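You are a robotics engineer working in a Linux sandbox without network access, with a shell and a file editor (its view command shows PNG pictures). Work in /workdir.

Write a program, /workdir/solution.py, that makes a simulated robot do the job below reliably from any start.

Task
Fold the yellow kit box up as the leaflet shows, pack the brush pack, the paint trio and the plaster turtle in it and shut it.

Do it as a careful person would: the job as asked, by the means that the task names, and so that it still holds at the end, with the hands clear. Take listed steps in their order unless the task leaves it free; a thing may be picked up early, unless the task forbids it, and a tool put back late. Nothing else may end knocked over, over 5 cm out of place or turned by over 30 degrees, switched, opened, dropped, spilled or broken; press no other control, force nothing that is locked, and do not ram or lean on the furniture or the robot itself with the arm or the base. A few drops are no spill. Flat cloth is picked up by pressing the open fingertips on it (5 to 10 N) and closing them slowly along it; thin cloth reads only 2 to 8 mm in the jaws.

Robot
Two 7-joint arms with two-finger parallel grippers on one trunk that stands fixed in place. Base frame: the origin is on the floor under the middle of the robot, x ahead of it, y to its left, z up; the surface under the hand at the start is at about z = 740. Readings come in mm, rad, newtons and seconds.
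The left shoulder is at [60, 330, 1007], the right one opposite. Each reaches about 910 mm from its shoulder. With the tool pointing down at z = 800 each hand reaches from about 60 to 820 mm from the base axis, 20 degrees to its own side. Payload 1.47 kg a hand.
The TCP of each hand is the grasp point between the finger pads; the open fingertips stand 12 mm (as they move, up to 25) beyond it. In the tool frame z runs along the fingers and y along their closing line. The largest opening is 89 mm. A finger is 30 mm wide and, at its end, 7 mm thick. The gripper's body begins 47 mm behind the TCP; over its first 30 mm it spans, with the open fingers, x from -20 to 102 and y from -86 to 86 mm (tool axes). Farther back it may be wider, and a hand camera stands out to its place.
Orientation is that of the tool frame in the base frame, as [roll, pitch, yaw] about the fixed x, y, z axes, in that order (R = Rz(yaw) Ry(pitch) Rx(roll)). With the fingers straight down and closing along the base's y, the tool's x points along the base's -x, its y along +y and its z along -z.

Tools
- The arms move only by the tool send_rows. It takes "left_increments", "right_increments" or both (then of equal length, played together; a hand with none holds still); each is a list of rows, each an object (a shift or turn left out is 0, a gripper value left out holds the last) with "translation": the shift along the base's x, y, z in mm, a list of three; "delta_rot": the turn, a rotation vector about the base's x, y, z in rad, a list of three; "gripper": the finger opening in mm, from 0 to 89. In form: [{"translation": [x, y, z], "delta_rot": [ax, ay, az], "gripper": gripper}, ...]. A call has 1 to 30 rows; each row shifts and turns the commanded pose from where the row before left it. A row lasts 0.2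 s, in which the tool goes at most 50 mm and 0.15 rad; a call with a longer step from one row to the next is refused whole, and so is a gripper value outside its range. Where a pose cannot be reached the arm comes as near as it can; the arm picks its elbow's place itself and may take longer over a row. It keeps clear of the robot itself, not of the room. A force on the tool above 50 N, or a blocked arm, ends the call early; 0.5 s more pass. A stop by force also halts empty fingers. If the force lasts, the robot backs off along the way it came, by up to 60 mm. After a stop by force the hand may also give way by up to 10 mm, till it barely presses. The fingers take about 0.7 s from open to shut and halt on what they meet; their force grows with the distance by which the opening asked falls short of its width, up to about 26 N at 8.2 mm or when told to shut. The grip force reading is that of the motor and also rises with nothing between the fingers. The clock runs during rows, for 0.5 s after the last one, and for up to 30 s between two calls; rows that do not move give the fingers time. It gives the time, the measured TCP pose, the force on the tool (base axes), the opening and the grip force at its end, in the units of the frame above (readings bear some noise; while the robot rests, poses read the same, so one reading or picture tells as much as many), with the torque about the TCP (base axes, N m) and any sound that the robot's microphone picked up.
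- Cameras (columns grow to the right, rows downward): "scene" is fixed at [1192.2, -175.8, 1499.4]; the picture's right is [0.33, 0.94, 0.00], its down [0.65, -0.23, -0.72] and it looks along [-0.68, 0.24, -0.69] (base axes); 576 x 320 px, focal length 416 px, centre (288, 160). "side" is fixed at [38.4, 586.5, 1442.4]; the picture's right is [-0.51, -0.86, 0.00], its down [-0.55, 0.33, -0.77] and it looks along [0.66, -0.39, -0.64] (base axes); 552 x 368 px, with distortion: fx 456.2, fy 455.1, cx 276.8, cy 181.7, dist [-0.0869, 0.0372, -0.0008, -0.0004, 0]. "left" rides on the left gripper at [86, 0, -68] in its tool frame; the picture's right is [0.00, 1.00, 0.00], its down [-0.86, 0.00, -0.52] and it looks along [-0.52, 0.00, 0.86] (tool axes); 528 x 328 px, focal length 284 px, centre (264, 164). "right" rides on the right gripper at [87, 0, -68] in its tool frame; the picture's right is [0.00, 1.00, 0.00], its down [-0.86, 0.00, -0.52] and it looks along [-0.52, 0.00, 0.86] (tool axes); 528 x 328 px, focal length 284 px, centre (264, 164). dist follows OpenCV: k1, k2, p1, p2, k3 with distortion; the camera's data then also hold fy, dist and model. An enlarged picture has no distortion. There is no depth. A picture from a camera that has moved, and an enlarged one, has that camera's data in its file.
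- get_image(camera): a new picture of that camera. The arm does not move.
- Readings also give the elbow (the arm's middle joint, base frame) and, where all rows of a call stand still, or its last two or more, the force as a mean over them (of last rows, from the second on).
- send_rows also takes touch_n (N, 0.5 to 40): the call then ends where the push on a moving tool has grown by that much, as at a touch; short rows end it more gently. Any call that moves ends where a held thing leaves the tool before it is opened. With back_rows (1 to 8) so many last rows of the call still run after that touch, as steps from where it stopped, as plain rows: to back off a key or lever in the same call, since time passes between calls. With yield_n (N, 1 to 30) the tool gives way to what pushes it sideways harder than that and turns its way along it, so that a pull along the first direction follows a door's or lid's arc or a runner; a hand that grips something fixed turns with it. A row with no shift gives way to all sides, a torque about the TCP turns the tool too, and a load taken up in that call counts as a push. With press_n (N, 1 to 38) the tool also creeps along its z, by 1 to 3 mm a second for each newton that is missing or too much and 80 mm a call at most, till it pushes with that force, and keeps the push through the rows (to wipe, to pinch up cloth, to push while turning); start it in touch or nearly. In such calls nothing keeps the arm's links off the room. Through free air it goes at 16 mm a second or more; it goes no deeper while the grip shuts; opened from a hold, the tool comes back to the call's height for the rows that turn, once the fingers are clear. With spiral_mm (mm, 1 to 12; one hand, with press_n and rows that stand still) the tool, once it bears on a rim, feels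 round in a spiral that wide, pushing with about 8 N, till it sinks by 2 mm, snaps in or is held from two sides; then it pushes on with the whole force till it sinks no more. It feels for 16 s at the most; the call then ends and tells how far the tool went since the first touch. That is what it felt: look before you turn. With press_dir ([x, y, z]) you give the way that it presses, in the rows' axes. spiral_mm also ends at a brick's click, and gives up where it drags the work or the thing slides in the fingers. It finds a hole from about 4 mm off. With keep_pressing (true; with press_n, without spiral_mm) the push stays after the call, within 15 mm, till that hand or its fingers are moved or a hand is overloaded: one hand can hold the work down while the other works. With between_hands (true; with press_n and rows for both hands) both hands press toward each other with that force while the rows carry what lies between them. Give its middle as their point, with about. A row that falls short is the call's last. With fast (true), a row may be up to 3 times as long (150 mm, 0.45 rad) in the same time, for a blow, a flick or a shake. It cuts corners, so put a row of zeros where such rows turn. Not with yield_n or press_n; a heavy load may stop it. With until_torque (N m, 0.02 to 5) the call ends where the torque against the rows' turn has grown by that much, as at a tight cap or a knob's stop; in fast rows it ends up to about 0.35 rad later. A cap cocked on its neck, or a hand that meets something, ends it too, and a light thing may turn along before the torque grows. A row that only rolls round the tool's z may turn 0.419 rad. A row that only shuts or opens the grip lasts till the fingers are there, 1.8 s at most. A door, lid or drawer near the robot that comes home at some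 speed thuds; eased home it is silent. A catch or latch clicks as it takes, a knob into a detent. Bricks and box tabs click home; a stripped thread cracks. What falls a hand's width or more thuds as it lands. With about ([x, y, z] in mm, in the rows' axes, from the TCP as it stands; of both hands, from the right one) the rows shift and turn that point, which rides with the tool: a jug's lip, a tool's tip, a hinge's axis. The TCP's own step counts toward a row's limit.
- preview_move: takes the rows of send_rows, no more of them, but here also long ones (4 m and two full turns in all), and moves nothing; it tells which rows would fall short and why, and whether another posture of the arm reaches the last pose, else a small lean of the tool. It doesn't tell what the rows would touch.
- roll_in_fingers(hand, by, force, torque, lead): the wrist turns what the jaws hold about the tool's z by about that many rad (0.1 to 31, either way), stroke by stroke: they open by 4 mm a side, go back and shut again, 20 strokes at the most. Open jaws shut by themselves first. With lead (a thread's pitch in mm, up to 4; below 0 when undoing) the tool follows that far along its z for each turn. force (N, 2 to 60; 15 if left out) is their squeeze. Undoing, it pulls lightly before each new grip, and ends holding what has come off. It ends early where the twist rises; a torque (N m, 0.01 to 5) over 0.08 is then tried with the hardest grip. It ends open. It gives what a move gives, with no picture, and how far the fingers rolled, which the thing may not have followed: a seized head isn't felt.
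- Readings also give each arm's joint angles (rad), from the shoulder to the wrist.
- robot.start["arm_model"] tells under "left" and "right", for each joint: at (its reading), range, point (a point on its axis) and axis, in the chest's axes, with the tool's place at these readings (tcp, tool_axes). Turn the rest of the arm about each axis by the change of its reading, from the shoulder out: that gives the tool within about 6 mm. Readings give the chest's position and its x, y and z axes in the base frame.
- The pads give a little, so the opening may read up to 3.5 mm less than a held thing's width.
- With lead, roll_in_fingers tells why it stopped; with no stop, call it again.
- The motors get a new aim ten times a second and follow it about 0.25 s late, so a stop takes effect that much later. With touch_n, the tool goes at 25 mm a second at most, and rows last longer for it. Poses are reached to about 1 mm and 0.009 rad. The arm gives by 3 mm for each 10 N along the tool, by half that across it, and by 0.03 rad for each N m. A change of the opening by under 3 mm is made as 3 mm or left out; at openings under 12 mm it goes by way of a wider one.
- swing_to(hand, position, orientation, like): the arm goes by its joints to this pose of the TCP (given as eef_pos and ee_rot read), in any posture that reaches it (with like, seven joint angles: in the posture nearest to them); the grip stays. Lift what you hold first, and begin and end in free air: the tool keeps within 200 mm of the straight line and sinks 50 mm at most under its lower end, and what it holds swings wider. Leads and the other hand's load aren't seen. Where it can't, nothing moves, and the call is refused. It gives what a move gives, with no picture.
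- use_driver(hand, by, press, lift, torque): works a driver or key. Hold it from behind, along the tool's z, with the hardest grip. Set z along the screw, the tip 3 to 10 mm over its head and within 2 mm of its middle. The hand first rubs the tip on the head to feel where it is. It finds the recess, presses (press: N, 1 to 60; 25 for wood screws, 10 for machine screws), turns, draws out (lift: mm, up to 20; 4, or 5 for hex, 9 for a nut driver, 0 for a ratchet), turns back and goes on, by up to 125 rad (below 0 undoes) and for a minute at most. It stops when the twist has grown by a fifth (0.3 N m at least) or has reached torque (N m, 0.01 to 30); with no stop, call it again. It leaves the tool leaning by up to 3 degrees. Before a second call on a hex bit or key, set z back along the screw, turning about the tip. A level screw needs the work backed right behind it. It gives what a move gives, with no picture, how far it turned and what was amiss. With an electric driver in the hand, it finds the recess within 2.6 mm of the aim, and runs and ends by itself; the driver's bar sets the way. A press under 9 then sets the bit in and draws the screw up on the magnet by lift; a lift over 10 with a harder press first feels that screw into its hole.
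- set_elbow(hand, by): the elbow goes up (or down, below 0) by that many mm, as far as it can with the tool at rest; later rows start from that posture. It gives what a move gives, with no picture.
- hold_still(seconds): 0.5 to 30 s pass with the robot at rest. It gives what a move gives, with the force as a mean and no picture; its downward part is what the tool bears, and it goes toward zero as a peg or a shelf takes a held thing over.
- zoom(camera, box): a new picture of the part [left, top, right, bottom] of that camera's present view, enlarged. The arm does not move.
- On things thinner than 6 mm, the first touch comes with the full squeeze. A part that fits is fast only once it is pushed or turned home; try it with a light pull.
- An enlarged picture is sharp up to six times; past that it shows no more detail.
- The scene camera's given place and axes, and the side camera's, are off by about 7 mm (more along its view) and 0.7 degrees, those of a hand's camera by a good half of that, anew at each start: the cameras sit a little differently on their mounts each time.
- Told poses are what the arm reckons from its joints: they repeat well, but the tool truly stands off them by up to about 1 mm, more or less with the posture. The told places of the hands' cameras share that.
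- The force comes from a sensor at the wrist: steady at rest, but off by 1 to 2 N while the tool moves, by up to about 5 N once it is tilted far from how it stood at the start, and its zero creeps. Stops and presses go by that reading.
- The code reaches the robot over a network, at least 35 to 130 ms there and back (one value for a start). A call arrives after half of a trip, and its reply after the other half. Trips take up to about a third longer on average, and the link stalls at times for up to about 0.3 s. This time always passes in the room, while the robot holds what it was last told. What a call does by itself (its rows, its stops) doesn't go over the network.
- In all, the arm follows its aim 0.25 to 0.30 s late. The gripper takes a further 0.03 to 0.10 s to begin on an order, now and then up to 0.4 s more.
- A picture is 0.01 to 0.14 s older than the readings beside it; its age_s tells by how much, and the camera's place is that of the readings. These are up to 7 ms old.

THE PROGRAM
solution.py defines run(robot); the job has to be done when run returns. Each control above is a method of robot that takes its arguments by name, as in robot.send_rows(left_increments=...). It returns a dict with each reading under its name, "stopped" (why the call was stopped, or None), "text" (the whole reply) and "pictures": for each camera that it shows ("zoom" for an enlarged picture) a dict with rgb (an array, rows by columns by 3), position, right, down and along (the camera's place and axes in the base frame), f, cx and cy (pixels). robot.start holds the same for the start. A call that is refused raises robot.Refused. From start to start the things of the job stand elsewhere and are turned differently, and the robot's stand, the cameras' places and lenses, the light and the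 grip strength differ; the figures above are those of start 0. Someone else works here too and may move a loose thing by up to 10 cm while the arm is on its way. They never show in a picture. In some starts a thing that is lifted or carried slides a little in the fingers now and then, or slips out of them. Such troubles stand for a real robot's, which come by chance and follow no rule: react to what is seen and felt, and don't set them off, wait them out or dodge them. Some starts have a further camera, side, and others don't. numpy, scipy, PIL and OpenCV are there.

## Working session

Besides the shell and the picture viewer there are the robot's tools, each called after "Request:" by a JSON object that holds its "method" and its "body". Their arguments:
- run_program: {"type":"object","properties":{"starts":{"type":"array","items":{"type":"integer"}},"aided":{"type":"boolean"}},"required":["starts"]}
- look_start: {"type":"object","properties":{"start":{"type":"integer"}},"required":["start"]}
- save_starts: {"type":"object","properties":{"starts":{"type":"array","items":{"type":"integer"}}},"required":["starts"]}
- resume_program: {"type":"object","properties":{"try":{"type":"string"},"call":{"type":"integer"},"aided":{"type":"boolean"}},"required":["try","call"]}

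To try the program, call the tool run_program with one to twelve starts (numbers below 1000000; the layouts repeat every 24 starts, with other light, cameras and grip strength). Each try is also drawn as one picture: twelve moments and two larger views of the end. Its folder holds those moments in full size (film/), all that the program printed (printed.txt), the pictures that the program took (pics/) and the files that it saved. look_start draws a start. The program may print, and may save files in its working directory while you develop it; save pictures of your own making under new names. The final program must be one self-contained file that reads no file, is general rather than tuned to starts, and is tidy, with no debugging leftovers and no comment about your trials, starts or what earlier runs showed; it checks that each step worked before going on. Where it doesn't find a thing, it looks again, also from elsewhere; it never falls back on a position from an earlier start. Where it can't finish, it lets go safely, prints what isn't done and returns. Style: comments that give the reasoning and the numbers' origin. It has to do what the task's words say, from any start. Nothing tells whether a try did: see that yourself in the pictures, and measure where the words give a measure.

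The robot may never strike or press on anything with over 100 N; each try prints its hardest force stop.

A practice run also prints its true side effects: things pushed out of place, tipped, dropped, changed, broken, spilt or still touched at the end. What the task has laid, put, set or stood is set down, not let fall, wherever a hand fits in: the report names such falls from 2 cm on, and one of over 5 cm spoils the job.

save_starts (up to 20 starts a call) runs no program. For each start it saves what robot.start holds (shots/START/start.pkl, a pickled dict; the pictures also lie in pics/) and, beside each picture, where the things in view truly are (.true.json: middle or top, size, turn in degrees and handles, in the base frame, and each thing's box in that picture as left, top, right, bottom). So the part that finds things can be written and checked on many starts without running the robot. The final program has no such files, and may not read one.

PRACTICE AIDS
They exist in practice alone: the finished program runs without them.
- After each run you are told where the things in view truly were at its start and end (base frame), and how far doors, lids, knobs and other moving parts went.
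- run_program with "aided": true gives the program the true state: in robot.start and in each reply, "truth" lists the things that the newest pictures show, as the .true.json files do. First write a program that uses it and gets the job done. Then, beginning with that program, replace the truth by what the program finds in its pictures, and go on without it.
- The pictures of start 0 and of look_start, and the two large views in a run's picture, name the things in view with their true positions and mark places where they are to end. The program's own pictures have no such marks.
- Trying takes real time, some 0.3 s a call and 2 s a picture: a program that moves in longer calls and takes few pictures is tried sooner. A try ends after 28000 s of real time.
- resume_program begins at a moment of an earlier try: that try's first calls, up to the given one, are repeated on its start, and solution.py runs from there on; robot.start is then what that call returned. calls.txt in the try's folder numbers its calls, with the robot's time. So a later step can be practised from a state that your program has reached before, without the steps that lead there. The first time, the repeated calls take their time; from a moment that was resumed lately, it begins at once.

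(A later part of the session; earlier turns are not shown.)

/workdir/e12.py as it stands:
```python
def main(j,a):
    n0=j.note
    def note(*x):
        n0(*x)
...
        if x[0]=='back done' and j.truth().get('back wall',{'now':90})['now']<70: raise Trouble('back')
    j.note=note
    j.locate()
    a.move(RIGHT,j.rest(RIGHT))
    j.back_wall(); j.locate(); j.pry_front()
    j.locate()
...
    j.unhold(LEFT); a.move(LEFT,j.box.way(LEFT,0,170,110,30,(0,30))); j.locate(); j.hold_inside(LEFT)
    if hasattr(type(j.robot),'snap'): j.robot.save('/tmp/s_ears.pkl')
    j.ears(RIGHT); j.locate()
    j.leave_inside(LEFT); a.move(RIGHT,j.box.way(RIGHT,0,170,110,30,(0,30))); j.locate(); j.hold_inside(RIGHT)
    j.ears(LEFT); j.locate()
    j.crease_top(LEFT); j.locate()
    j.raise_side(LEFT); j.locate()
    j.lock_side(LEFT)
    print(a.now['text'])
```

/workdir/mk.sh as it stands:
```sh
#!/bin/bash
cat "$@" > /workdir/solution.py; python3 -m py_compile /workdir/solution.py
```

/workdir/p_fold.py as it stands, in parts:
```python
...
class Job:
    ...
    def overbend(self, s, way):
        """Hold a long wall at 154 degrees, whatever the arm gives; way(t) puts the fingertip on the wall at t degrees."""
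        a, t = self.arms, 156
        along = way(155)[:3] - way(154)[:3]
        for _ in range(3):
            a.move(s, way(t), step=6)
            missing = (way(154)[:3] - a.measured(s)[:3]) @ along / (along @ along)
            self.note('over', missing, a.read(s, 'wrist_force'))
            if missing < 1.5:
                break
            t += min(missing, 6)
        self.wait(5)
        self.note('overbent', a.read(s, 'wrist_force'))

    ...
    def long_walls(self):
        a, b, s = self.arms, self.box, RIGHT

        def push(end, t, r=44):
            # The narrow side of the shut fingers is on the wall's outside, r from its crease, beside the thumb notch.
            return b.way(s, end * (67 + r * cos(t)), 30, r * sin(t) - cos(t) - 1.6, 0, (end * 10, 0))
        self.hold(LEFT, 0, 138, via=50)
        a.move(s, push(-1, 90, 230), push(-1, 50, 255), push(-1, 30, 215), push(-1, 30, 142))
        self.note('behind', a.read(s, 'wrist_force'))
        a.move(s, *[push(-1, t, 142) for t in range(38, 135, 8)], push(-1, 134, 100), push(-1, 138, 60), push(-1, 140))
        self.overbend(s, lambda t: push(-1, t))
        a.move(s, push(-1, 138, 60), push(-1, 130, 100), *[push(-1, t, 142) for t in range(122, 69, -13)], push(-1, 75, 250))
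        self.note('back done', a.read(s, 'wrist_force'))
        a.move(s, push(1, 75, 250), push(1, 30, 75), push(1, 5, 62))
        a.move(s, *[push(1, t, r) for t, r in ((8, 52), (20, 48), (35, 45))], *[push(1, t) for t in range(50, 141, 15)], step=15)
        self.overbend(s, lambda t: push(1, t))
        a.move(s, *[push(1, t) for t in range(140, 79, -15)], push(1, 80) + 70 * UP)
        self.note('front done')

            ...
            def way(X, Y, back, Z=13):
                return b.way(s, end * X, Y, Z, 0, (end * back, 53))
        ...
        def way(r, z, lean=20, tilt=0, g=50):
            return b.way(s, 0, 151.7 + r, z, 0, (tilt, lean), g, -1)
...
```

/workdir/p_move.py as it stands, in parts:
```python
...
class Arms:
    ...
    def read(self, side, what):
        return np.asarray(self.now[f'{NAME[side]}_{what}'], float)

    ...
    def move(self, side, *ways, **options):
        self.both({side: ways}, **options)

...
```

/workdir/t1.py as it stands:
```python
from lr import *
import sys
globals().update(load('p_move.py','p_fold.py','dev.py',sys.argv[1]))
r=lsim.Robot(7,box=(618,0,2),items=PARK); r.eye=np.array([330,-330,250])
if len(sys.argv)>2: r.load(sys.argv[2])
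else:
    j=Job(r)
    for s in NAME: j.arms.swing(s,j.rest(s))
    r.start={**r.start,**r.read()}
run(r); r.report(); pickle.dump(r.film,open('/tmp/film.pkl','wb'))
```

```bash
cd /workdir; python3 - <<'E'
s=open('p_fold.py').read()
s=s.replace("a.move(s, push(1, 75, 250), push(1, 30, 75), push(1, 5, 62))","a.move(s, b.way(s, 30, 30, 235), b.way(s, 70, 30, 130), push(1, 30, 75), push(1, 5, 62))")
s=s.replace("t += min(missing, 6)","t += min(missing, 3)").replace("way(154)[:3] - a.measured","way(153)[:3] - a.measured").replace("a, t = self.arms, 156","a, t = self.arms, 154")
open('p_fold.py','w').write(s)
E
python3 t1.py e12.py | cut -c1-190 | sed -n '17,$p'; ./mk.sh p_move.py p_fold.py dev.py e12.py
```

```text
67 over 3.517321746302312 [-6.1 -2.3 12.2] | LBe=-7 RBe=-7 F=18 B=150 Tk=33 box=507,-2,-0,0,0.0
67 over 2.4284646885096772 [-8.8 -2.7 17. ] | LBe=-9 RBe=-9 F=18 B=150 Tk=33 box=508,-2,-0,0,0.0
68 over 1.6063726550262694 [-11.2  -3.4  21.2] | LBe=-11 RBe=-11 F=18 B=151 Tk=33 box=508,-2,-0,0,0.0
73 overbent [-9.2 -1.5 19.3] | LBe=-11 RBe=-11 F=18 B=151 Tk=33 box=509,-2,-0,1,0.0
76 back done [-0.  -0.   0.2] | LBe=-2 RBe=-2 F=18 B=92 Tk=33 box=509,-2,-0,1,0.0
82 over 4.285348296537793 [ 2.5 -0.9  7.4] | LFe=-5 RFe=-5 LBe=-2 RBe=-2 F=148 B=91 Tk=33 box=506,-2,-0,-0,0.1
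83 over 3.1666175529867586 [ 1.7 -2.3 10.5] | LFe=-6 RFe=-6 LBe=-2 RBe=-2 F=149 B=91 Tk=33 box=506,-2,-0,-0,0.0
83 over 2.331415728217286 [ 3.1 -2.  13.5] | LFe=-7 RFe=-7 LBe=-2 RBe=-2 F=150 B=91 Tk=33 box=506,-2,-0,-0,0.0
88 overbent [ 4.8 -0.6 10.8] | LFe=-7 RFe=-7 LBe=-2 RBe=-2 F=149 B=91 Tk=33 box=506,-2,-0,-0,0.0
90 front done | LBe=-2 RBe=-2 F=92 B=91 Tk=33 box=506,-2,-0,-0,0.0
98 hold [-3.1  2.6 28.3] [ 0.8 -0.7 -0.7] | LBe=-2 RBe=-2 F=92 B=87 Tk=33 box=504,-2,0,0,0.1
103 ear -1 [ 0.3 -0.3 -0.2] | LBe=159 RBe=-2 F=92 B=81 Tk=33 box=504,-3,0,0,0.1
108    let go | LBe=95 F=92 B=80 Tk=33 box=504,-3,0,0,0.1
112 ear 1 [-0.6  0.1  0.7] | LFe=164 LBe=95 F=83 B=80 Tk=33 box=504,-3,0,0,0.1
117    let go | LFe=98 LBe=95 F=81 B=80 Tk=33 box=504,-3,-0,0,0.1
117 ears | LFe=98 LBe=95 F=81 B=80 Tk=33 box=504,-3,-0,0,0.1
126 hold [-2.4 -2.1 28.4] [ 1.1  1.1 -0.1] | LFe=98 LBe=95 F=81 B=82 Tk=33 box=504,-2,0,-0,0.1
132 ear -1 [1.1 0.4 0.8] | LFe=98 LBe=95 RBe=163 F=81 B=80 Tk=33 box=505,-1,-0,-1,0.1
136    let go | LFe=98 LBe=95 RBe=98 F=81 B=84 Tk=33 box=505,-0,-0,-1,0.1
141 ear 1 [-0.7  0.2  0.4] | LFe=98 RFe=157 LBe=95 RBe=98 F=85 B=87 Tk=33 box=506,-0,-0,-2,0.1
145    let go | LFe=98 RFe=93 LBe=95 RBe=78 F=82 B=86 Tk=32 box=506,0,0,-2,0.1
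145 ears | LFe=98 RFe=93 LBe=95 RBe=78 F=82 B=86 Tk=32 box=506,0,0,-2,0.1
148 down 0.225531813458133 [-1.4  0.4  4.7] | LFe=98 RFe=93 LBe=95 RBe=78 F=82 B=88 Tk=32 box=507,0,-0,-2,0.1
150 at edge -1.0081694373448684 [-0.2 10.1  5.2] | LFe=98 RFe=93 LBe=95 RBe=78 F=82 B=89 Tk=32 box=507,-0,-0,-2,0.1
152 lifting [0.6 1.9 1.1] | LFe=98 RFe=93 LBe=95 RBe=78 F=82 B=90 RT=10 RI=50 Tk=32 box=507,-1,-0,-2,0.1
155 stood [0.4 0.8 0.7] | LFe=98 RFe=93 LBe=95 RBe=78 F=82 B=91 RO=8 RT=10 RI=57 Lid=2 Tk=32 box=508,-0,-0,-3,0.1
157 folded [1.5 1.9 5.4] | LFe=98 RFe=97 LBe=95 RBe=95 F=82 B=52 RT=11 RI=160 Lid=47 RW=34 Tk=32 box=508,-0,-0,-3,0.1
162 straddle [ 0.3 -0.4  1.8] | LFe=98 RFe=93 LBe=95 RBe=95 F=81 B=76 RI=95 Lid=22 RW=15 Tk=31 box=509,0,-0,-3,0.1
164 pinched [0.8 0.6 0.3] 1.4399496836589682 | LFe=98 RFe=93 LBe=95 RBe=95 F=81 B=77 RI=97 Lid=21 RW=15 Tk=30 box=509,0,-0,-4,0.1
166 outer up [0.5 7.2 8.3] | LFe=98 RFe=93 LBe=95 RBe=95 F=81 B=78 RO=59 RT=-3 RI=43 Lid=19 RW=15 Tk=26 box=509,-0,-0,-4,0.1
167 let go | LFe=98 RFe=93 LBe=95 RBe=95 F=81 B=78 RO=26 RI=75 Lid=19 RW=15 Tk=27 box=510,0,0,-4,0.1
170 behind [ 0.1  0.1 -0.1] | LFe=98 RFe=93 LBe=95 RBe=95 F=81 B=79 RO=26 RI=76 Lid=20 RW=15 Tk=27 box=510,0,-0,-4,0.1
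172 upright [0.  1.3 0.7] | LFe=97 RFe=93 LBe=95 RBe=95 F=81 B=79 RO=90 RI=79 Lid=20 RW=15 Tk=27 box=511,1,0,-5,0.1
173 narrow [0.6 1.  0.8] | LFe=97 RFe=92 LBe=95 RBe=98 F=81 B=79 RO=90 RI=80 Lid=19 RW=15 Tk=27 box=511,1,-0,-5,0.1
174 rolled [-0.7 11.4  8.3] | LFe=97 RFe=90 LBe=95 RBe=89 F=81 B=73 RO=90 RT=21 RI=132 Lid=21 RW=15 Tk=46 box=507,-1,1,-2,0.8
176 locked [3.2 1.7 0.5] 5.56374350326062 | LFe=97 RFe=89 LBe=95 RBe=90 F=81 B=74 RO=89 RT=57 RI=123 Lid=22 RW=15 Tk=36 box=508,-1,-0,-3,0.1 sound:click
sound: click
t=176 calls=98 pics=0 maxF=32 minarm=(np.float64(36.036998730262866), 'fing', 'fing', 12) hits= {('right body', 'tuck flap'): np.float64(2.0), ('left body', 'tuck flap'): np.float64(3.5), ('
```

```bash
cd /workdir && wc -l *.py
```

```text
    32 dev.py
    38 e1.py
    13 e10.py
    19 e11.py
    22 e12.py
    22 e13.py
    38 e2.py
    32 e3.py
    23 e4.py
    31 e5.py
    42 e6.py
    16 e7.py
    15 e8.py
    34 e9.py
     3 film.py
    58 lib.py
     4 lr.py
   267 lsim.py
   260 lsim_old.py
    22 ortho.py
   260 p_fold.py
   186 p_fold_old.py
   167 p_move.py
    11 sheet.py
   481 solution.py
    10 t1.py
    15 t2.py
     7 tl.py
  2128 total
```

```bash
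cd /workdir && cat p_move.py && cat p_fold.py && cat dev.py && cat e12.py && cat mk.sh
```

```text
import re

import numpy as np
import cv2
from scipy.spatial.transform import Rotation as Rot

LEFT, RIGHT = 1, -1
NAME = {LEFT: 'left', RIGHT: 'right'}
TABLE = 740.0
CARD = 1.8


class Trouble(Exception):
    """A step could not be done."""


def cos(a):
    return np.cos(np.radians(a))


def sin(a):
    return np.sin(np.radians(a))


def wrap(a):
    return (a + 180) % 360 - 180


def turn2(v, a):
    v = np.asarray(v, float)
    return v @ np.array([[cos(a), sin(a)], [-sin(a), cos(a)]])


def fingertip(g):
    """How far the fingertips stand beyond the TCP: they ride on 55 mm links."""
    return np.sqrt(55 ** 2 - (g / 2 - 9) ** 2) - 29.8


def attitude(az, lean):
    return Rot.from_rotvec(np.radians([-lean[1], lean[0], 0])) * Rot.from_euler('xz', [180, az], degrees=True)


def tcp_of(w):
    """A way point is [x, y, z, az, lean x, lean y, opening, pad]."""
    R = attitude(w[3], w[4:6])
    return w[:3] - R.apply([0, w[7] * w[6] / 2, fingertip(w[6])]), R


class Frame:
    def __init__(self, x=0., y=0., yaw=0.):
        self.xy, self.yaw = np.array([x, y], float), float(yaw)

    def out(self, p):
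        return self.xy + turn2(p, self.yaw)

    def into(self, p):
        return turn2(np.asarray(p, float) - self.xy, -self.yaw)

    def way(self, side, X, Y, Z, az=0, lean=(0, 0), g=0, pad=0):
        return np.array([*self.out([X, side * Y]), TABLE + Z, side * az + self.yaw,
                         *turn2([lean[0], side * lean[1]], self.yaw), g, side * pad])


ROOM = Frame()


class Arms:
    def __init__(self, robot):
        self.robot, self.now = robot, robot.start
        self.at, self.aim = {}, {}
        for side in NAME:
            self.at[side] = np.array([0, 0, 0, side * 45, 0, 0, self.read(side, 'grip_width'), 0.])
            self.resync(side)

    def read(self, side, what):
        return np.asarray(self.now[f'{NAME[side]}_{what}'], float)

    def pose(self, side):
        return self.read(side, 'eef_pos'), Rot.from_euler('xyz', self.read(side, 'ee_rot'))

    def measured(self, side):
        p, R = self.pose(side)
        w = self.at[side].copy()
        up = -R.apply([0, 0, 1])
        w[4:6] = up[:2] * np.degrees(np.arccos(np.clip(up[2], -1, 1))) / max(np.hypot(*up[:2]), 1e-9)
        x = (Rot.from_rotvec(np.radians([w[5], -w[4], 0])) * R).apply([1, 0, 0])
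        w[3] += wrap(np.degrees(np.arctan2(x[1], x[0])) - w[3])
        w[:3] = p + R.apply([0, w[7] * w[6] / 2, fingertip(w[6])])
        return w

    def resync(self, side):
        self.at[side], self.aim[side] = self.measured(side), self.pose(side)
        self.at[side][6] += 1e-6

    def go(self, paths, step=45, turn=8, carrying=False, **options):
        tracks = {s: [] for s in paths}
        for i in range(max(len(p) for p in paths.values())):
            legs = {s: (tracks[s][-1] if tracks[s] else self.at[s], p[min(i, len(p) - 1)]) for s, p in paths.items()}
            n = 1
            while True:
                cut = {s: np.linspace(a, b, n + 1) for s, (a, b) in legs.items()}
                if all(self.short(c, step, turn) for c in cut.values()):
                    break
                n += 1
            for s in paths:
                tracks[s] += list(cut[s][1:])
        done, count = 0, len(next(iter(tracks.values())))
        while done < count:
            rows = {NAME[s] + '_increments': [self.row(s, w) for w in track[done:done + 30]] for s, track in tracks.items()}
            self.now = self.robot.send_rows(**rows, **options)
            self.short_of = [f'{k}: {v}' for k, v in self.now.items() if 'reach' in k]
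            stop = self.now['stopped'] or ''
            if stop or self.short_of:
                for s in NAME if stop else paths:
                    self.resync(s)
                if carrying or 'held thing' not in stop:
                    return False
                # Card that slides off the fingers counts as a lost load: go on with the row that was broken off.
                done += max(int(re.search(r'row (\d+)', stop).group(1)) - 1, 1)
                print('resume', done)
                return done >= count or self.go({s: track[done:] for s, track in tracks.items()}, step + 1, turn + .2, **options)
            done += 30
        return True

    def row(self, side, w):
        p, R = tcp_of(w)
        row = {'translation': (p - self.aim[side][0]).tolist(), 'delta_rot': (R * self.aim[side][1].inv()).as_rotvec().tolist()}
        if w[6] != self.at[side][6]:
            row['gripper'] = round(float(w[6]), 2)
        self.at[side], self.aim[side] = w, (p, R)
        return row

    @staticmethod
    def short(ways, step, turn):
        poses = [tcp_of(w) for w in ways]
        return np.abs(ways[1, 3:6] - ways[0, 3:6]).max() < 30 and all(
            np.linalg.norm(q[0] - p[0]) <= step and np.degrees((q[1] * p[1].inv()).magnitude()) <= turn
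            for p, q in zip(poses, poses[1:]))

    def swing(self, side, way):
        p, R = tcp_of(way)
        self.now = self.robot.swing_to(hand=NAME[side], position=p.tolist(), orientation=R.as_euler('xyz').tolist(),
                                       like=[0, -0.2, 0, 1.9, 0, 1.3, 0])
        self.at[side], self.aim[side] = np.r_[way[:6], self.at[side][6:]], (p, R)
        self.at[side][:3] = p + R.apply([0, 0, fingertip(self.at[side][6])])

    def move(self, side, *ways, **options):
        self.both({side: ways}, **options)

    def both(self, paths, **options):
        if not self.go(paths, **options):
            raise Trouble(f'a move was cut short ({self.now["stopped"] or self.short_of})')

    def raised(self, side, dz=0, z=None, g=None):
        w = self.at[side].copy()
        w[2] = w[2] + dz if z is None else TABLE + z
        if g is not None:
            w[6] = g
        return w

    def grip(self, side, g):
        """Work the fingers with the TCP at rest."""
        self.now = self.robot.send_rows(**{NAME[side] + '_increments': [{'gripper': float(g)}]})
        w, (p, R) = self.at[side].copy(), self.aim[side]
        w[6] = g
        w[:3] = p + R.apply([0, w[7] * g / 2, fingertip(g)])
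        self.at[side] = w


UP = np.eye(8)[2]
SHOULDER = {s: np.array([60., s * 330]) for s in NAME}
TILT = 18
MIDDLE = np.array([-42., 0.])
SPOTS = [((0, 125), (0, -125)), ((78, 110), (-162, -103)), ((78, -110), (-162, 103)), ((82, 0), (-232, 0))]


class Job:
    def __init__(self, robot):
        self.robot, self.arms = robot, Arms(robot)
        self.box = None
        self.work_x = 510
        self.test = True

    def note(self, *a):
        pass

    def rest(self, side, z=230):
        return ROOM.way(side, 430, 380, z, 0, (0, 20), 0)

    def hold(self, s, X=0, Y=130, lean=48, via=60, force=26):
        """Pin the blank to the table with the shut fingers, till `unhold`."""
        a, b = self.arms, self.box
        way = b.way(s, X, Y, CARD + 6.5 * sin(lean), 0, (0, lean))
        a.move(s, b.way(s, X, Y + 30, via, 0, (0, lean)), way + 9 * UP)
        self.press(s, way, force)

    def hold_inside(self, s):
        a = self.arms
        way = self.box.way(s, 8, 50, CARD + 15 * sin(14), 90, (4, 14))
        a.move(s, self.box.way(s, 20, 110, 110, 90, (4, 14)), self.box.way(s, 12, 55, 75, 90, (4, 14)), way + 9 * UP)
        self.press(s, way, 26)

    def leave_inside(self, s):
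        self.unhold(s)
        self.arms.move(s, self.box.way(s, 12, 55, 80, 90, (4, 14)), self.box.way(s, 30, 170, 120, 60, (0, 25)))

    def press(self, s, way, force):
        a = self.arms
        # The arm gives way outward as it presses; aiming back toward the shoulder keeps the push upright.
        out = way[:2] - SHOULDER[s]
        push = np.r_[-.36 * out / np.linalg.norm(out), -1]
        a.move(s, way, way + np.r_[force / 4 * push, np.zeros(5)], step=9)
        a.now = self.robot.send_rows(**{NAME[s] + '_increments': [{}] * 4}, press_n=force, keep_pressing=True,
                                     press_dir=(push / np.linalg.norm(push)).tolist())
        self.note('hold', a.read(s, 'wrist_force'), a.measured(s)[:3] - way[:3])

    def unhold(self, s):
        a = self.arms
        a.now = self.robot.send_rows(**{NAME[s] + '_increments': [{'translation': [0, 0, 12]}] * 2})
        a.resync(s)

    def stroke(self, goal):
        """Slide and turn the flat blank toward `goal`, with a fingertip of each hand on it."""
        a, b = self.arms, self.box
        want = wrap(goal.yaw - b.yaw)
        best = None
        for pair in SPOTS + [p[::-1] for p in SPOTS]:
            d = b.out(pair[0]) - b.out(pair[1])
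            axis = wrap(np.degrees(np.arctan2(d[1], d[0])) - 90)
            turn = np.clip(axis + want, -55, 55) - axis
            score = abs(want - turn) + .05 * max(abs(axis), abs(axis + turn))
            if abs(axis) <= 55 and (best is None or score < best[0]):
                best = score, pair, turn
        _, pair, turn = best
        m0, m1 = b.out(MIDDLE), goal.out(MIDDLE)
        if abs(want - turn) > 1:
            m1 = m1 - [45, 0]
        frames = [Frame(*(m0 + t * (m1 - m0) - turn2(MIDDLE, b.yaw + t * turn)), b.yaw + t * turn) for t in np.linspace(0, 1, 9)]
        ways = {}
        for s, spot in zip((LEFT, RIGHT), pair):
            line = np.array([f.out(spot) for f in frames])
            far = np.linalg.norm(line - [60, s * 330], axis=1).max()
            lean = np.array([-np.clip((far - 600) / 7, 0, 25), s * 15])
            low = CARD + 13 * sin(-lean[0]) + 6.5 * sin(15)
            ways[s] = [np.array([*p, TABLE + low - 4.5, 0, *lean, 0, 0]) for p in line]
        up = np.array([0, 0, 1, 0, 0, 0, 0, 0])
        a.both({s: [w[0] + 110 * up, w[0] + 14 * up] for s, w in ways.items()})
        a.both({s: w[:1] for s, w in ways.items()}, step=9)
        self.note('press', a.read(LEFT, 'wrist_force'), a.read(RIGHT, 'wrist_force'), pair, turn)
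        a.both({s: w[1:] for s, w in ways.items()}, step=11)
        a.both({s: [w[-1] + 12 * up, w[-1] + 110 * up] for s, w in ways.items()})
        self.box = frames[-1]
        self.note('stroke', self.box.xy, self.box.yaw)

    def pry(self, s, way, L):
        """Lift the free edge of a flat flap of length L by friction, till its crease keeps it off the table.

        way(r, z, lean, tilt) places the middle of a pad's lower edge, r from the crease and z over the table.
        """
        a = self.arms

        def corner(r, z):
            return way(r, z + 14.7 * sin(TILT), 4, TILT)
        origin = corner(0, 0)[:3]
        outward = corner(1, 0)[:3] - origin
        away = origin[:2] - SHOULDER[s]
        rise = 2.2 * outward[:2] @ away / np.linalg.norm(away)
        a.move(s, corner(L + 6, 90), corner(L + 6, 10))
        a.resync(s)
        a.move(s, corner(L + 6, -1.5), step=8)
        low = a.measured(s)[2] - origin[2]
        self.note('down', low, a.read(s, 'wrist_force'))
        a.move(s, corner(L + 1, low - 2), corner(L - 5.5, low - 2 - rise), step=4)
        off = np.clip((a.measured(s)[:3] - origin) @ outward - L, -2.5, 2.5)
        self.note('at edge', off, a.read(s, 'wrist_force'))
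        arc = [(t, L - 6.5 + t / 26) for t in (0, 4, 10, 18, 27, 37, 48, 58)]
        a.move(s, *[corner(off + r * cos(t), r * sin(t) + low - rise - 1.5 * (t == 0)) for t, r in arc])
        self.note('lifting', a.read(s, 'wrist_force'))
        a.move(s, corner(L * cos(50) + 8, L * sin(58) + 4), corner(L + 10, 34))

    def stand(self, s, way, L, depth):
        """Push a pried flap up to 78 degrees, with the pad behind it `depth` mm below its edge."""
        arc = [way(L + 8, 3, 4, 0)]
        for t in (12, 20, 30, 40, 50, 60, 70, 78):
            h = 7 + (depth - 7) * np.clip((t - 30) / 48, 0, 1)
            lean = min(4 + t / 4, 12)
            arc.append(way((L - 1.5) * cos(t) - h * sin(lean) + sin(t), 1 + L * sin(t) - h * cos(lean), lean, 0))
        self.arms.move(s, *arc)
        self.note('stood', self.arms.read(s, 'wrist_force'))

    def wait(self, seconds):
        self.arms.now = self.robot.hold_still(seconds=seconds)

    def overbend(self, s, way):
        """Hold a long wall at 154 degrees, whatever the arm gives; way(t) puts the fingertip on the wall at t degrees."""
        a, t = self.arms, 154
        along = way(155)[:3] - way(154)[:3]
        for _ in range(3):
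            a.move(s, way(t), step=6)
            missing = (way(153)[:3] - a.measured(s)[:3]) @ along / (along @ along)
            self.note('over', missing, a.read(s, 'wrist_force'))
            if missing < 1.5:
                break
            t += min(missing, 3)
        self.wait(5)
        self.note('overbent', a.read(s, 'wrist_force'))

    def back_wall(self):
        a, b, s = self.arms, self.box, RIGHT

        def tuck(r, z, lean, tilt):
            return b.way(s, -209.6 - r, 0, z, 90, (-lean, tilt), 60, -1)
        self.hold(LEFT, -135, 30, 40, 100, 28)
        self.pry(s, tuck, 50.3)
        self.stand(s, tuck, 50.3, 25)

        def carry(t, g=0):
            # Back wall and lid stand t degrees over the table; the fingertips are 25 mm from the tuck's crease.
            flap = 78 + t / 7
            X = -52 - 157.6 * cos(t) - 25 * cos(flap) - 1
            return b.way(s, X, 0, 1 + 157.6 * sin(t) + 25 * sin(flap), 90, (flap - 90, 0), g, -1)
        a.move(s, *[carry(0, g) for g in (45, 30, 15, 0, 0, 0)])
        self.note('pinched', a.read(s, 'wrist_force'), a.read(s, 'grip_width'))
        self.unhold(LEFT)
        a.move(LEFT, b.way(LEFT, -110, 170, 50, 0, (0, 45)))
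        self.box = b = Frame(self.work_x, 0, 0)
        a.both({s: [carry(8)], LEFT: [b.way(LEFT, 15, 170, 50, 0, (0, 45))]}, step=25)
        self.hold(LEFT, 15, via=30)
        self.note('pulled', a.read(s, 'wrist_force'))
        a.move(s, *[carry(t) for t in range(16, 105, 8)])
        self.note('taut', a.read(s, 'wrist_force'))
        a.move(s, *[carry(t) for t in range(96, 47, -8)], carry(48, 40) * [1, 1, 1, 1, 1, 1, 1, 0], carry(48, 40) + 40 * UP)
        self.note('let go', a.read(s, 'wrist_force'))
        a.move(s, a.raised(s, z=200))

    def pry_front(self):
        a, b, s = self.arms, self.box, RIGHT
        self.unhold(LEFT)
        self.hold(LEFT, 5, 35, 48, 70, 28)
        a.move(s, b.way(s, 90, 20, 170, 90, g=50))
        self.pry(s, lambda r, z, lean, tilt: b.way(s, 52 + r, 9, z, 90, (lean, tilt), 50, 1), 55)
        a.move(s, b.way(s, 90, 40, 150, 45))
        self.unhold(LEFT)
        a.move(LEFT, b.way(LEFT, 5, 100, 70, 0, (0, 48)))

    def long_walls(self):
        a, b, s = self.arms, self.box, RIGHT

        def push(end, t, r=44):
            # The narrow side of the shut fingers is on the wall's outside, r from its crease, beside the thumb notch.
            return b.way(s, end * (67 + r * cos(t)), 30, r * sin(t) - cos(t) - 1.6, 0, (end * 10, 0))
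        self.hold(LEFT, 0, 138, via=50)
        a.move(s, push(-1, 90, 230), push(-1, 50, 255), push(-1, 30, 215), push(-1, 30, 142))
        self.note('behind', a.read(s, 'wrist_force'))
        a.move(s, *[push(-1, t, 142) for t in range(38, 135, 8)], push(-1, 134, 100), push(-1, 138, 60), push(-1, 140))
        self.overbend(s, lambda t: push(-1, t))
        a.move(s, push(-1, 138, 60), push(-1, 130, 100), *[push(-1, t, 142) for t in range(122, 69, -13)], push(-1, 75, 250))
        self.note('back done', a.read(s, 'wrist_force'))
        a.move(s, b.way(s, 30, 30, 235), b.way(s, 70, 30, 130), push(1, 30, 75), push(1, 5, 62))
        a.move(s, *[push(1, t, r) for t, r in ((8, 52), (20, 48), (35, 45))], *[push(1, t) for t in range(50, 141, 15)], step=15)
        self.overbend(s, lambda t: push(1, t))
        a.move(s, *[push(1, t) for t in range(140, 79, -15)], push(1, 80) + 70 * UP)
        self.note('front done')

    def ears(self, s):
        a, b = self.arms, self.box
        for end in (-1, 1):
            def way(X, Y, back, Z=13):
                return b.way(s, end * X, Y, Z, 0, (end * back, 53))
            a.move(s, way(45, 175, 0, 50), way(100, 165, 14, 20), way(98, 128, 14))
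            arc = [way(68, 131, 14), way(47, 127, 14), way(30, 113, 8), way(11, 95, 0), way(11, 80, 0), way(15, 66, 0), way(26, 57, min(0, 8 * end))]
            a.move(s, *arc, step=15)
            self.note('ear', end, a.read(s, 'wrist_force'))
            self.wait(3)
            a.move(s, *arc[-2:2:-1], way(11, 135, 0, 35))
            self.note('   let go')
        self.note('ears')

    def crease_top(self, s):
        """Fold the inner wall right over on the outer one."""
        a, b = self.arms, self.box

        def way(r, z, lean=20, tilt=0, g=50):
            return b.way(s, 0, 151.7 + r, z, 0, (tilt, lean), g, -1)
        self.pry(s, way, 53.6)
        self.stand(s, way, 53.6, 11)
        a.move(s, *[way(42 * cos(t) + sin(t), 1 + 42 * sin(t) - cos(t), g=22) for t in (90, 110, 130, 145, 160, 172)], step=15)
        self.note('folded', a.read(s, 'wrist_force'))
        self.wait(2)
        a.move(s, way(-25, 32, g=22), way(5, 44, g=22), way(45, 50, g=22), way(45, 80, g=22))

    def raise_side(self, s):
        a, b = self.arms, self.box

        def way(Y, Z, lean, g, pad=0):
            return b.way(s, 8, Y, Z, 0, (0, lean), g, pad)

        def carry(t, g=0):
            # The outer wall stands t degrees over the table, the inner one d.
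            d = 98
            mid = (t + d) / 2
            return way(90.8 + 56 * cos(t) + 4.9 * cos(mid) + 32 * cos(d), 1 + 56 * sin(t) + 4.9 * sin(mid) + 32 * sin(d), 90 - d, g)
        a.move(s, way(150, 85, 0, 45), carry(0, 45) + 30 * UP, carry(0, 45))
        self.note('straddle', a.read(s, 'wrist_force'))
        a.move(s, *[carry(0, g) for g in (30, 15, 0, 0, 0)])
        self.note('pinched', a.read(s, 'wrist_force'), a.read(s, 'grip_width'))
        a.move(s, *[carry(t) for t in range(10, 61, 10)])
        self.note('outer up', a.read(s, 'wrist_force'))
        a.move(s, *[carry(t) for t in (50, 40, 30)], *[carry(30, g) for g in (15, 30, 45)], carry(30, 45) + 45 * UP)
        self.note('let go')

    def lock_side(self, s):
        a, b = self.arms, self.box

        def way(Y, Z, lean, g):
            return b.way(s, 8, Y, Z, 0, (0, lean), g, -1)
        a.move(s, way(175, 90, 35, 85), way(165, 14, 35, 85))
        self.note('behind', a.read(s, 'wrist_force'))
        a.move(s, *[way(90.8 + 44 * cos(t) + sin(t), 1 + 44 * sin(t) - cos(t), 35, 85) for t in (20, 40, 60, 75, 90)], step=15)
        self.note('upright', a.read(s, 'wrist_force'))
        a.move(s, way(91.8, 46, 35, 65), way(91.8, 46, 35, 45), step=15)
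        self.note('narrow', a.read(s, 'wrist_force'))
        a.move(s, way(91.8, 44, 20, 40), way(91.8, 38, 5, 34), way(91.8, 28, 0, 26), step=8)
        self.note('rolled', a.read(s, 'wrist_force'))
        a.move(s, *[way(91.8, 24, 0, g) for g in (20, 13, 7)], step=8)
        a.grip(s, 0)
        self.note('locked', a.read(s, 'wrist_force'), a.read(s, 'grip_width'))


np.set_printoptions(precision=1, suppress=True, linewidth=200)
SH={'left front ear':'LFe','right front ear':'RFe','left back ear':'LBe','right back ear':'RBe','front wall':'F','back wall':'B','left outer wall':'LO','left wall top':'LT','left inner wall':'LI','right outer wall':'RO','right wall top':'RT','right inner wall':'RI','lid':'Lid','left lid wing':'LW','right lid wing':'RW','tuck flap':'Tk'}
class Dev(Job):
    def truth(s,r=None):
        t=(r or s.arms.now).get('truth') or []
        if isinstance(t,dict): t=t['things']
        return {x['name'].replace('yellow kit box ',''):x for x in t}
    def ang(s,r=None):
        t=s.truth(r); b=t.get('yellow kit box')
        return ' '.join(f"{SH[k]}={t[k]['now']:.0f}" for k in SH if k in t and abs(t[k]['now'])>=1.5)+(f" box={b['centre'][0]:.0f},{b['centre'][1]:.0f},{b['centre'][2]-741:.0f},{wrap(b['yaw']-90):.0f},{b['tilt']}" if b else '')
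    def note(s,*a):
        n=s.arms.now; snd=[f'{k}:{v}' for k,v in n.items() if 'sound' in k or 'hear' in k or 'micro' in k]
        print(f"{n['t']:.0f}",*a,'|',s.ang(),*snd)
        if hasattr(type(s.robot),'snap') and getattr(s,'snaps',1): s.robot.snap(str(a[0]))
    def locate(s):
        b=s.truth().get('yellow kit box') or s.truth(s.robot.get_image(camera='scene'))['yellow kit box']
        s.box=Frame(*b['centre'][:2],wrap(b['yaw']-90))
    def shot(s,P=None,w=420,cam='scene'):
        if hasattr(type(s.robot),'snap'): return
        if not hasattr(s,'cams'): s.cams={}
        if cam not in s.cams: s.cams[cam]=s.robot.start['pictures'].get(cam) or s.robot.get_image(camera=cam)['pictures'][cam]
        c=s.cams[cam]; P=np.array([*s.box.out([-30,0]),790]) if P is None else P
        d=P-c['position']; z=d@c['along']; x=c['cx']+c['f']*(d@c['right'])/z; y=c['cy']+c['f']*(d@c['down'])/z
        a=w/2*c['f']/z; H,W=c['rgb'].shape[:2]; b=a*H/W; x=np.clip(x,a,W-a); y=np.clip(y,b,H-b)
        r=s.robot.zoom(camera=cam,box=[int(x-a),int(y-b),int(x+a),int(y+b)]); print('   shot',s.ang(r))
def run(robot):
    import traceback
    j=Dev(robot)
    try: main(j,j.arms)
    except Exception as e: print('ERR',[f'{f.name}:{f.lineno}' for f in traceback.extract_tb(e.__traceback__)][1:],repr(e))
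def main(j,a):
    n0=j.note
    def note(*x):
        n0(*x)
        if x[0] in('back done','locked'): j.shot()
        if x[0]=='stood' and np.linalg.norm(x[1])<.7: raise Trouble('flat')
        if x[0]=='back done' and j.truth().get('back wall',{'now':90})['now']<70: raise Trouble('back')
    j.note=note
    j.locate()
    a.move(RIGHT,j.rest(RIGHT))
    j.back_wall(); j.locate(); j.pry_front()
    j.locate()
    j.long_walls(); j.locate()
    j.unhold(LEFT); a.move(LEFT,j.box.way(LEFT,0,170,110,30,(0,30))); j.locate(); j.hold_inside(LEFT)
    if hasattr(type(j.robot),'snap'): j.robot.save('/tmp/s_ears.pkl')
    j.ears(RIGHT); j.locate()
    j.leave_inside(LEFT); a.move(RIGHT,j.box.way(RIGHT,0,170,110,30,(0,30))); j.locate(); j.hold_inside(RIGHT)
    j.ears(LEFT); j.locate()
    j.crease_top(LEFT); j.locate()
    j.raise_side(LEFT); j.locate()
    j.lock_side(LEFT)
    print(a.now['text'])
#!/bin/bash
cat "$@" > /workdir/solution.py; python3 -m py_compile /workdir/solution.py
```

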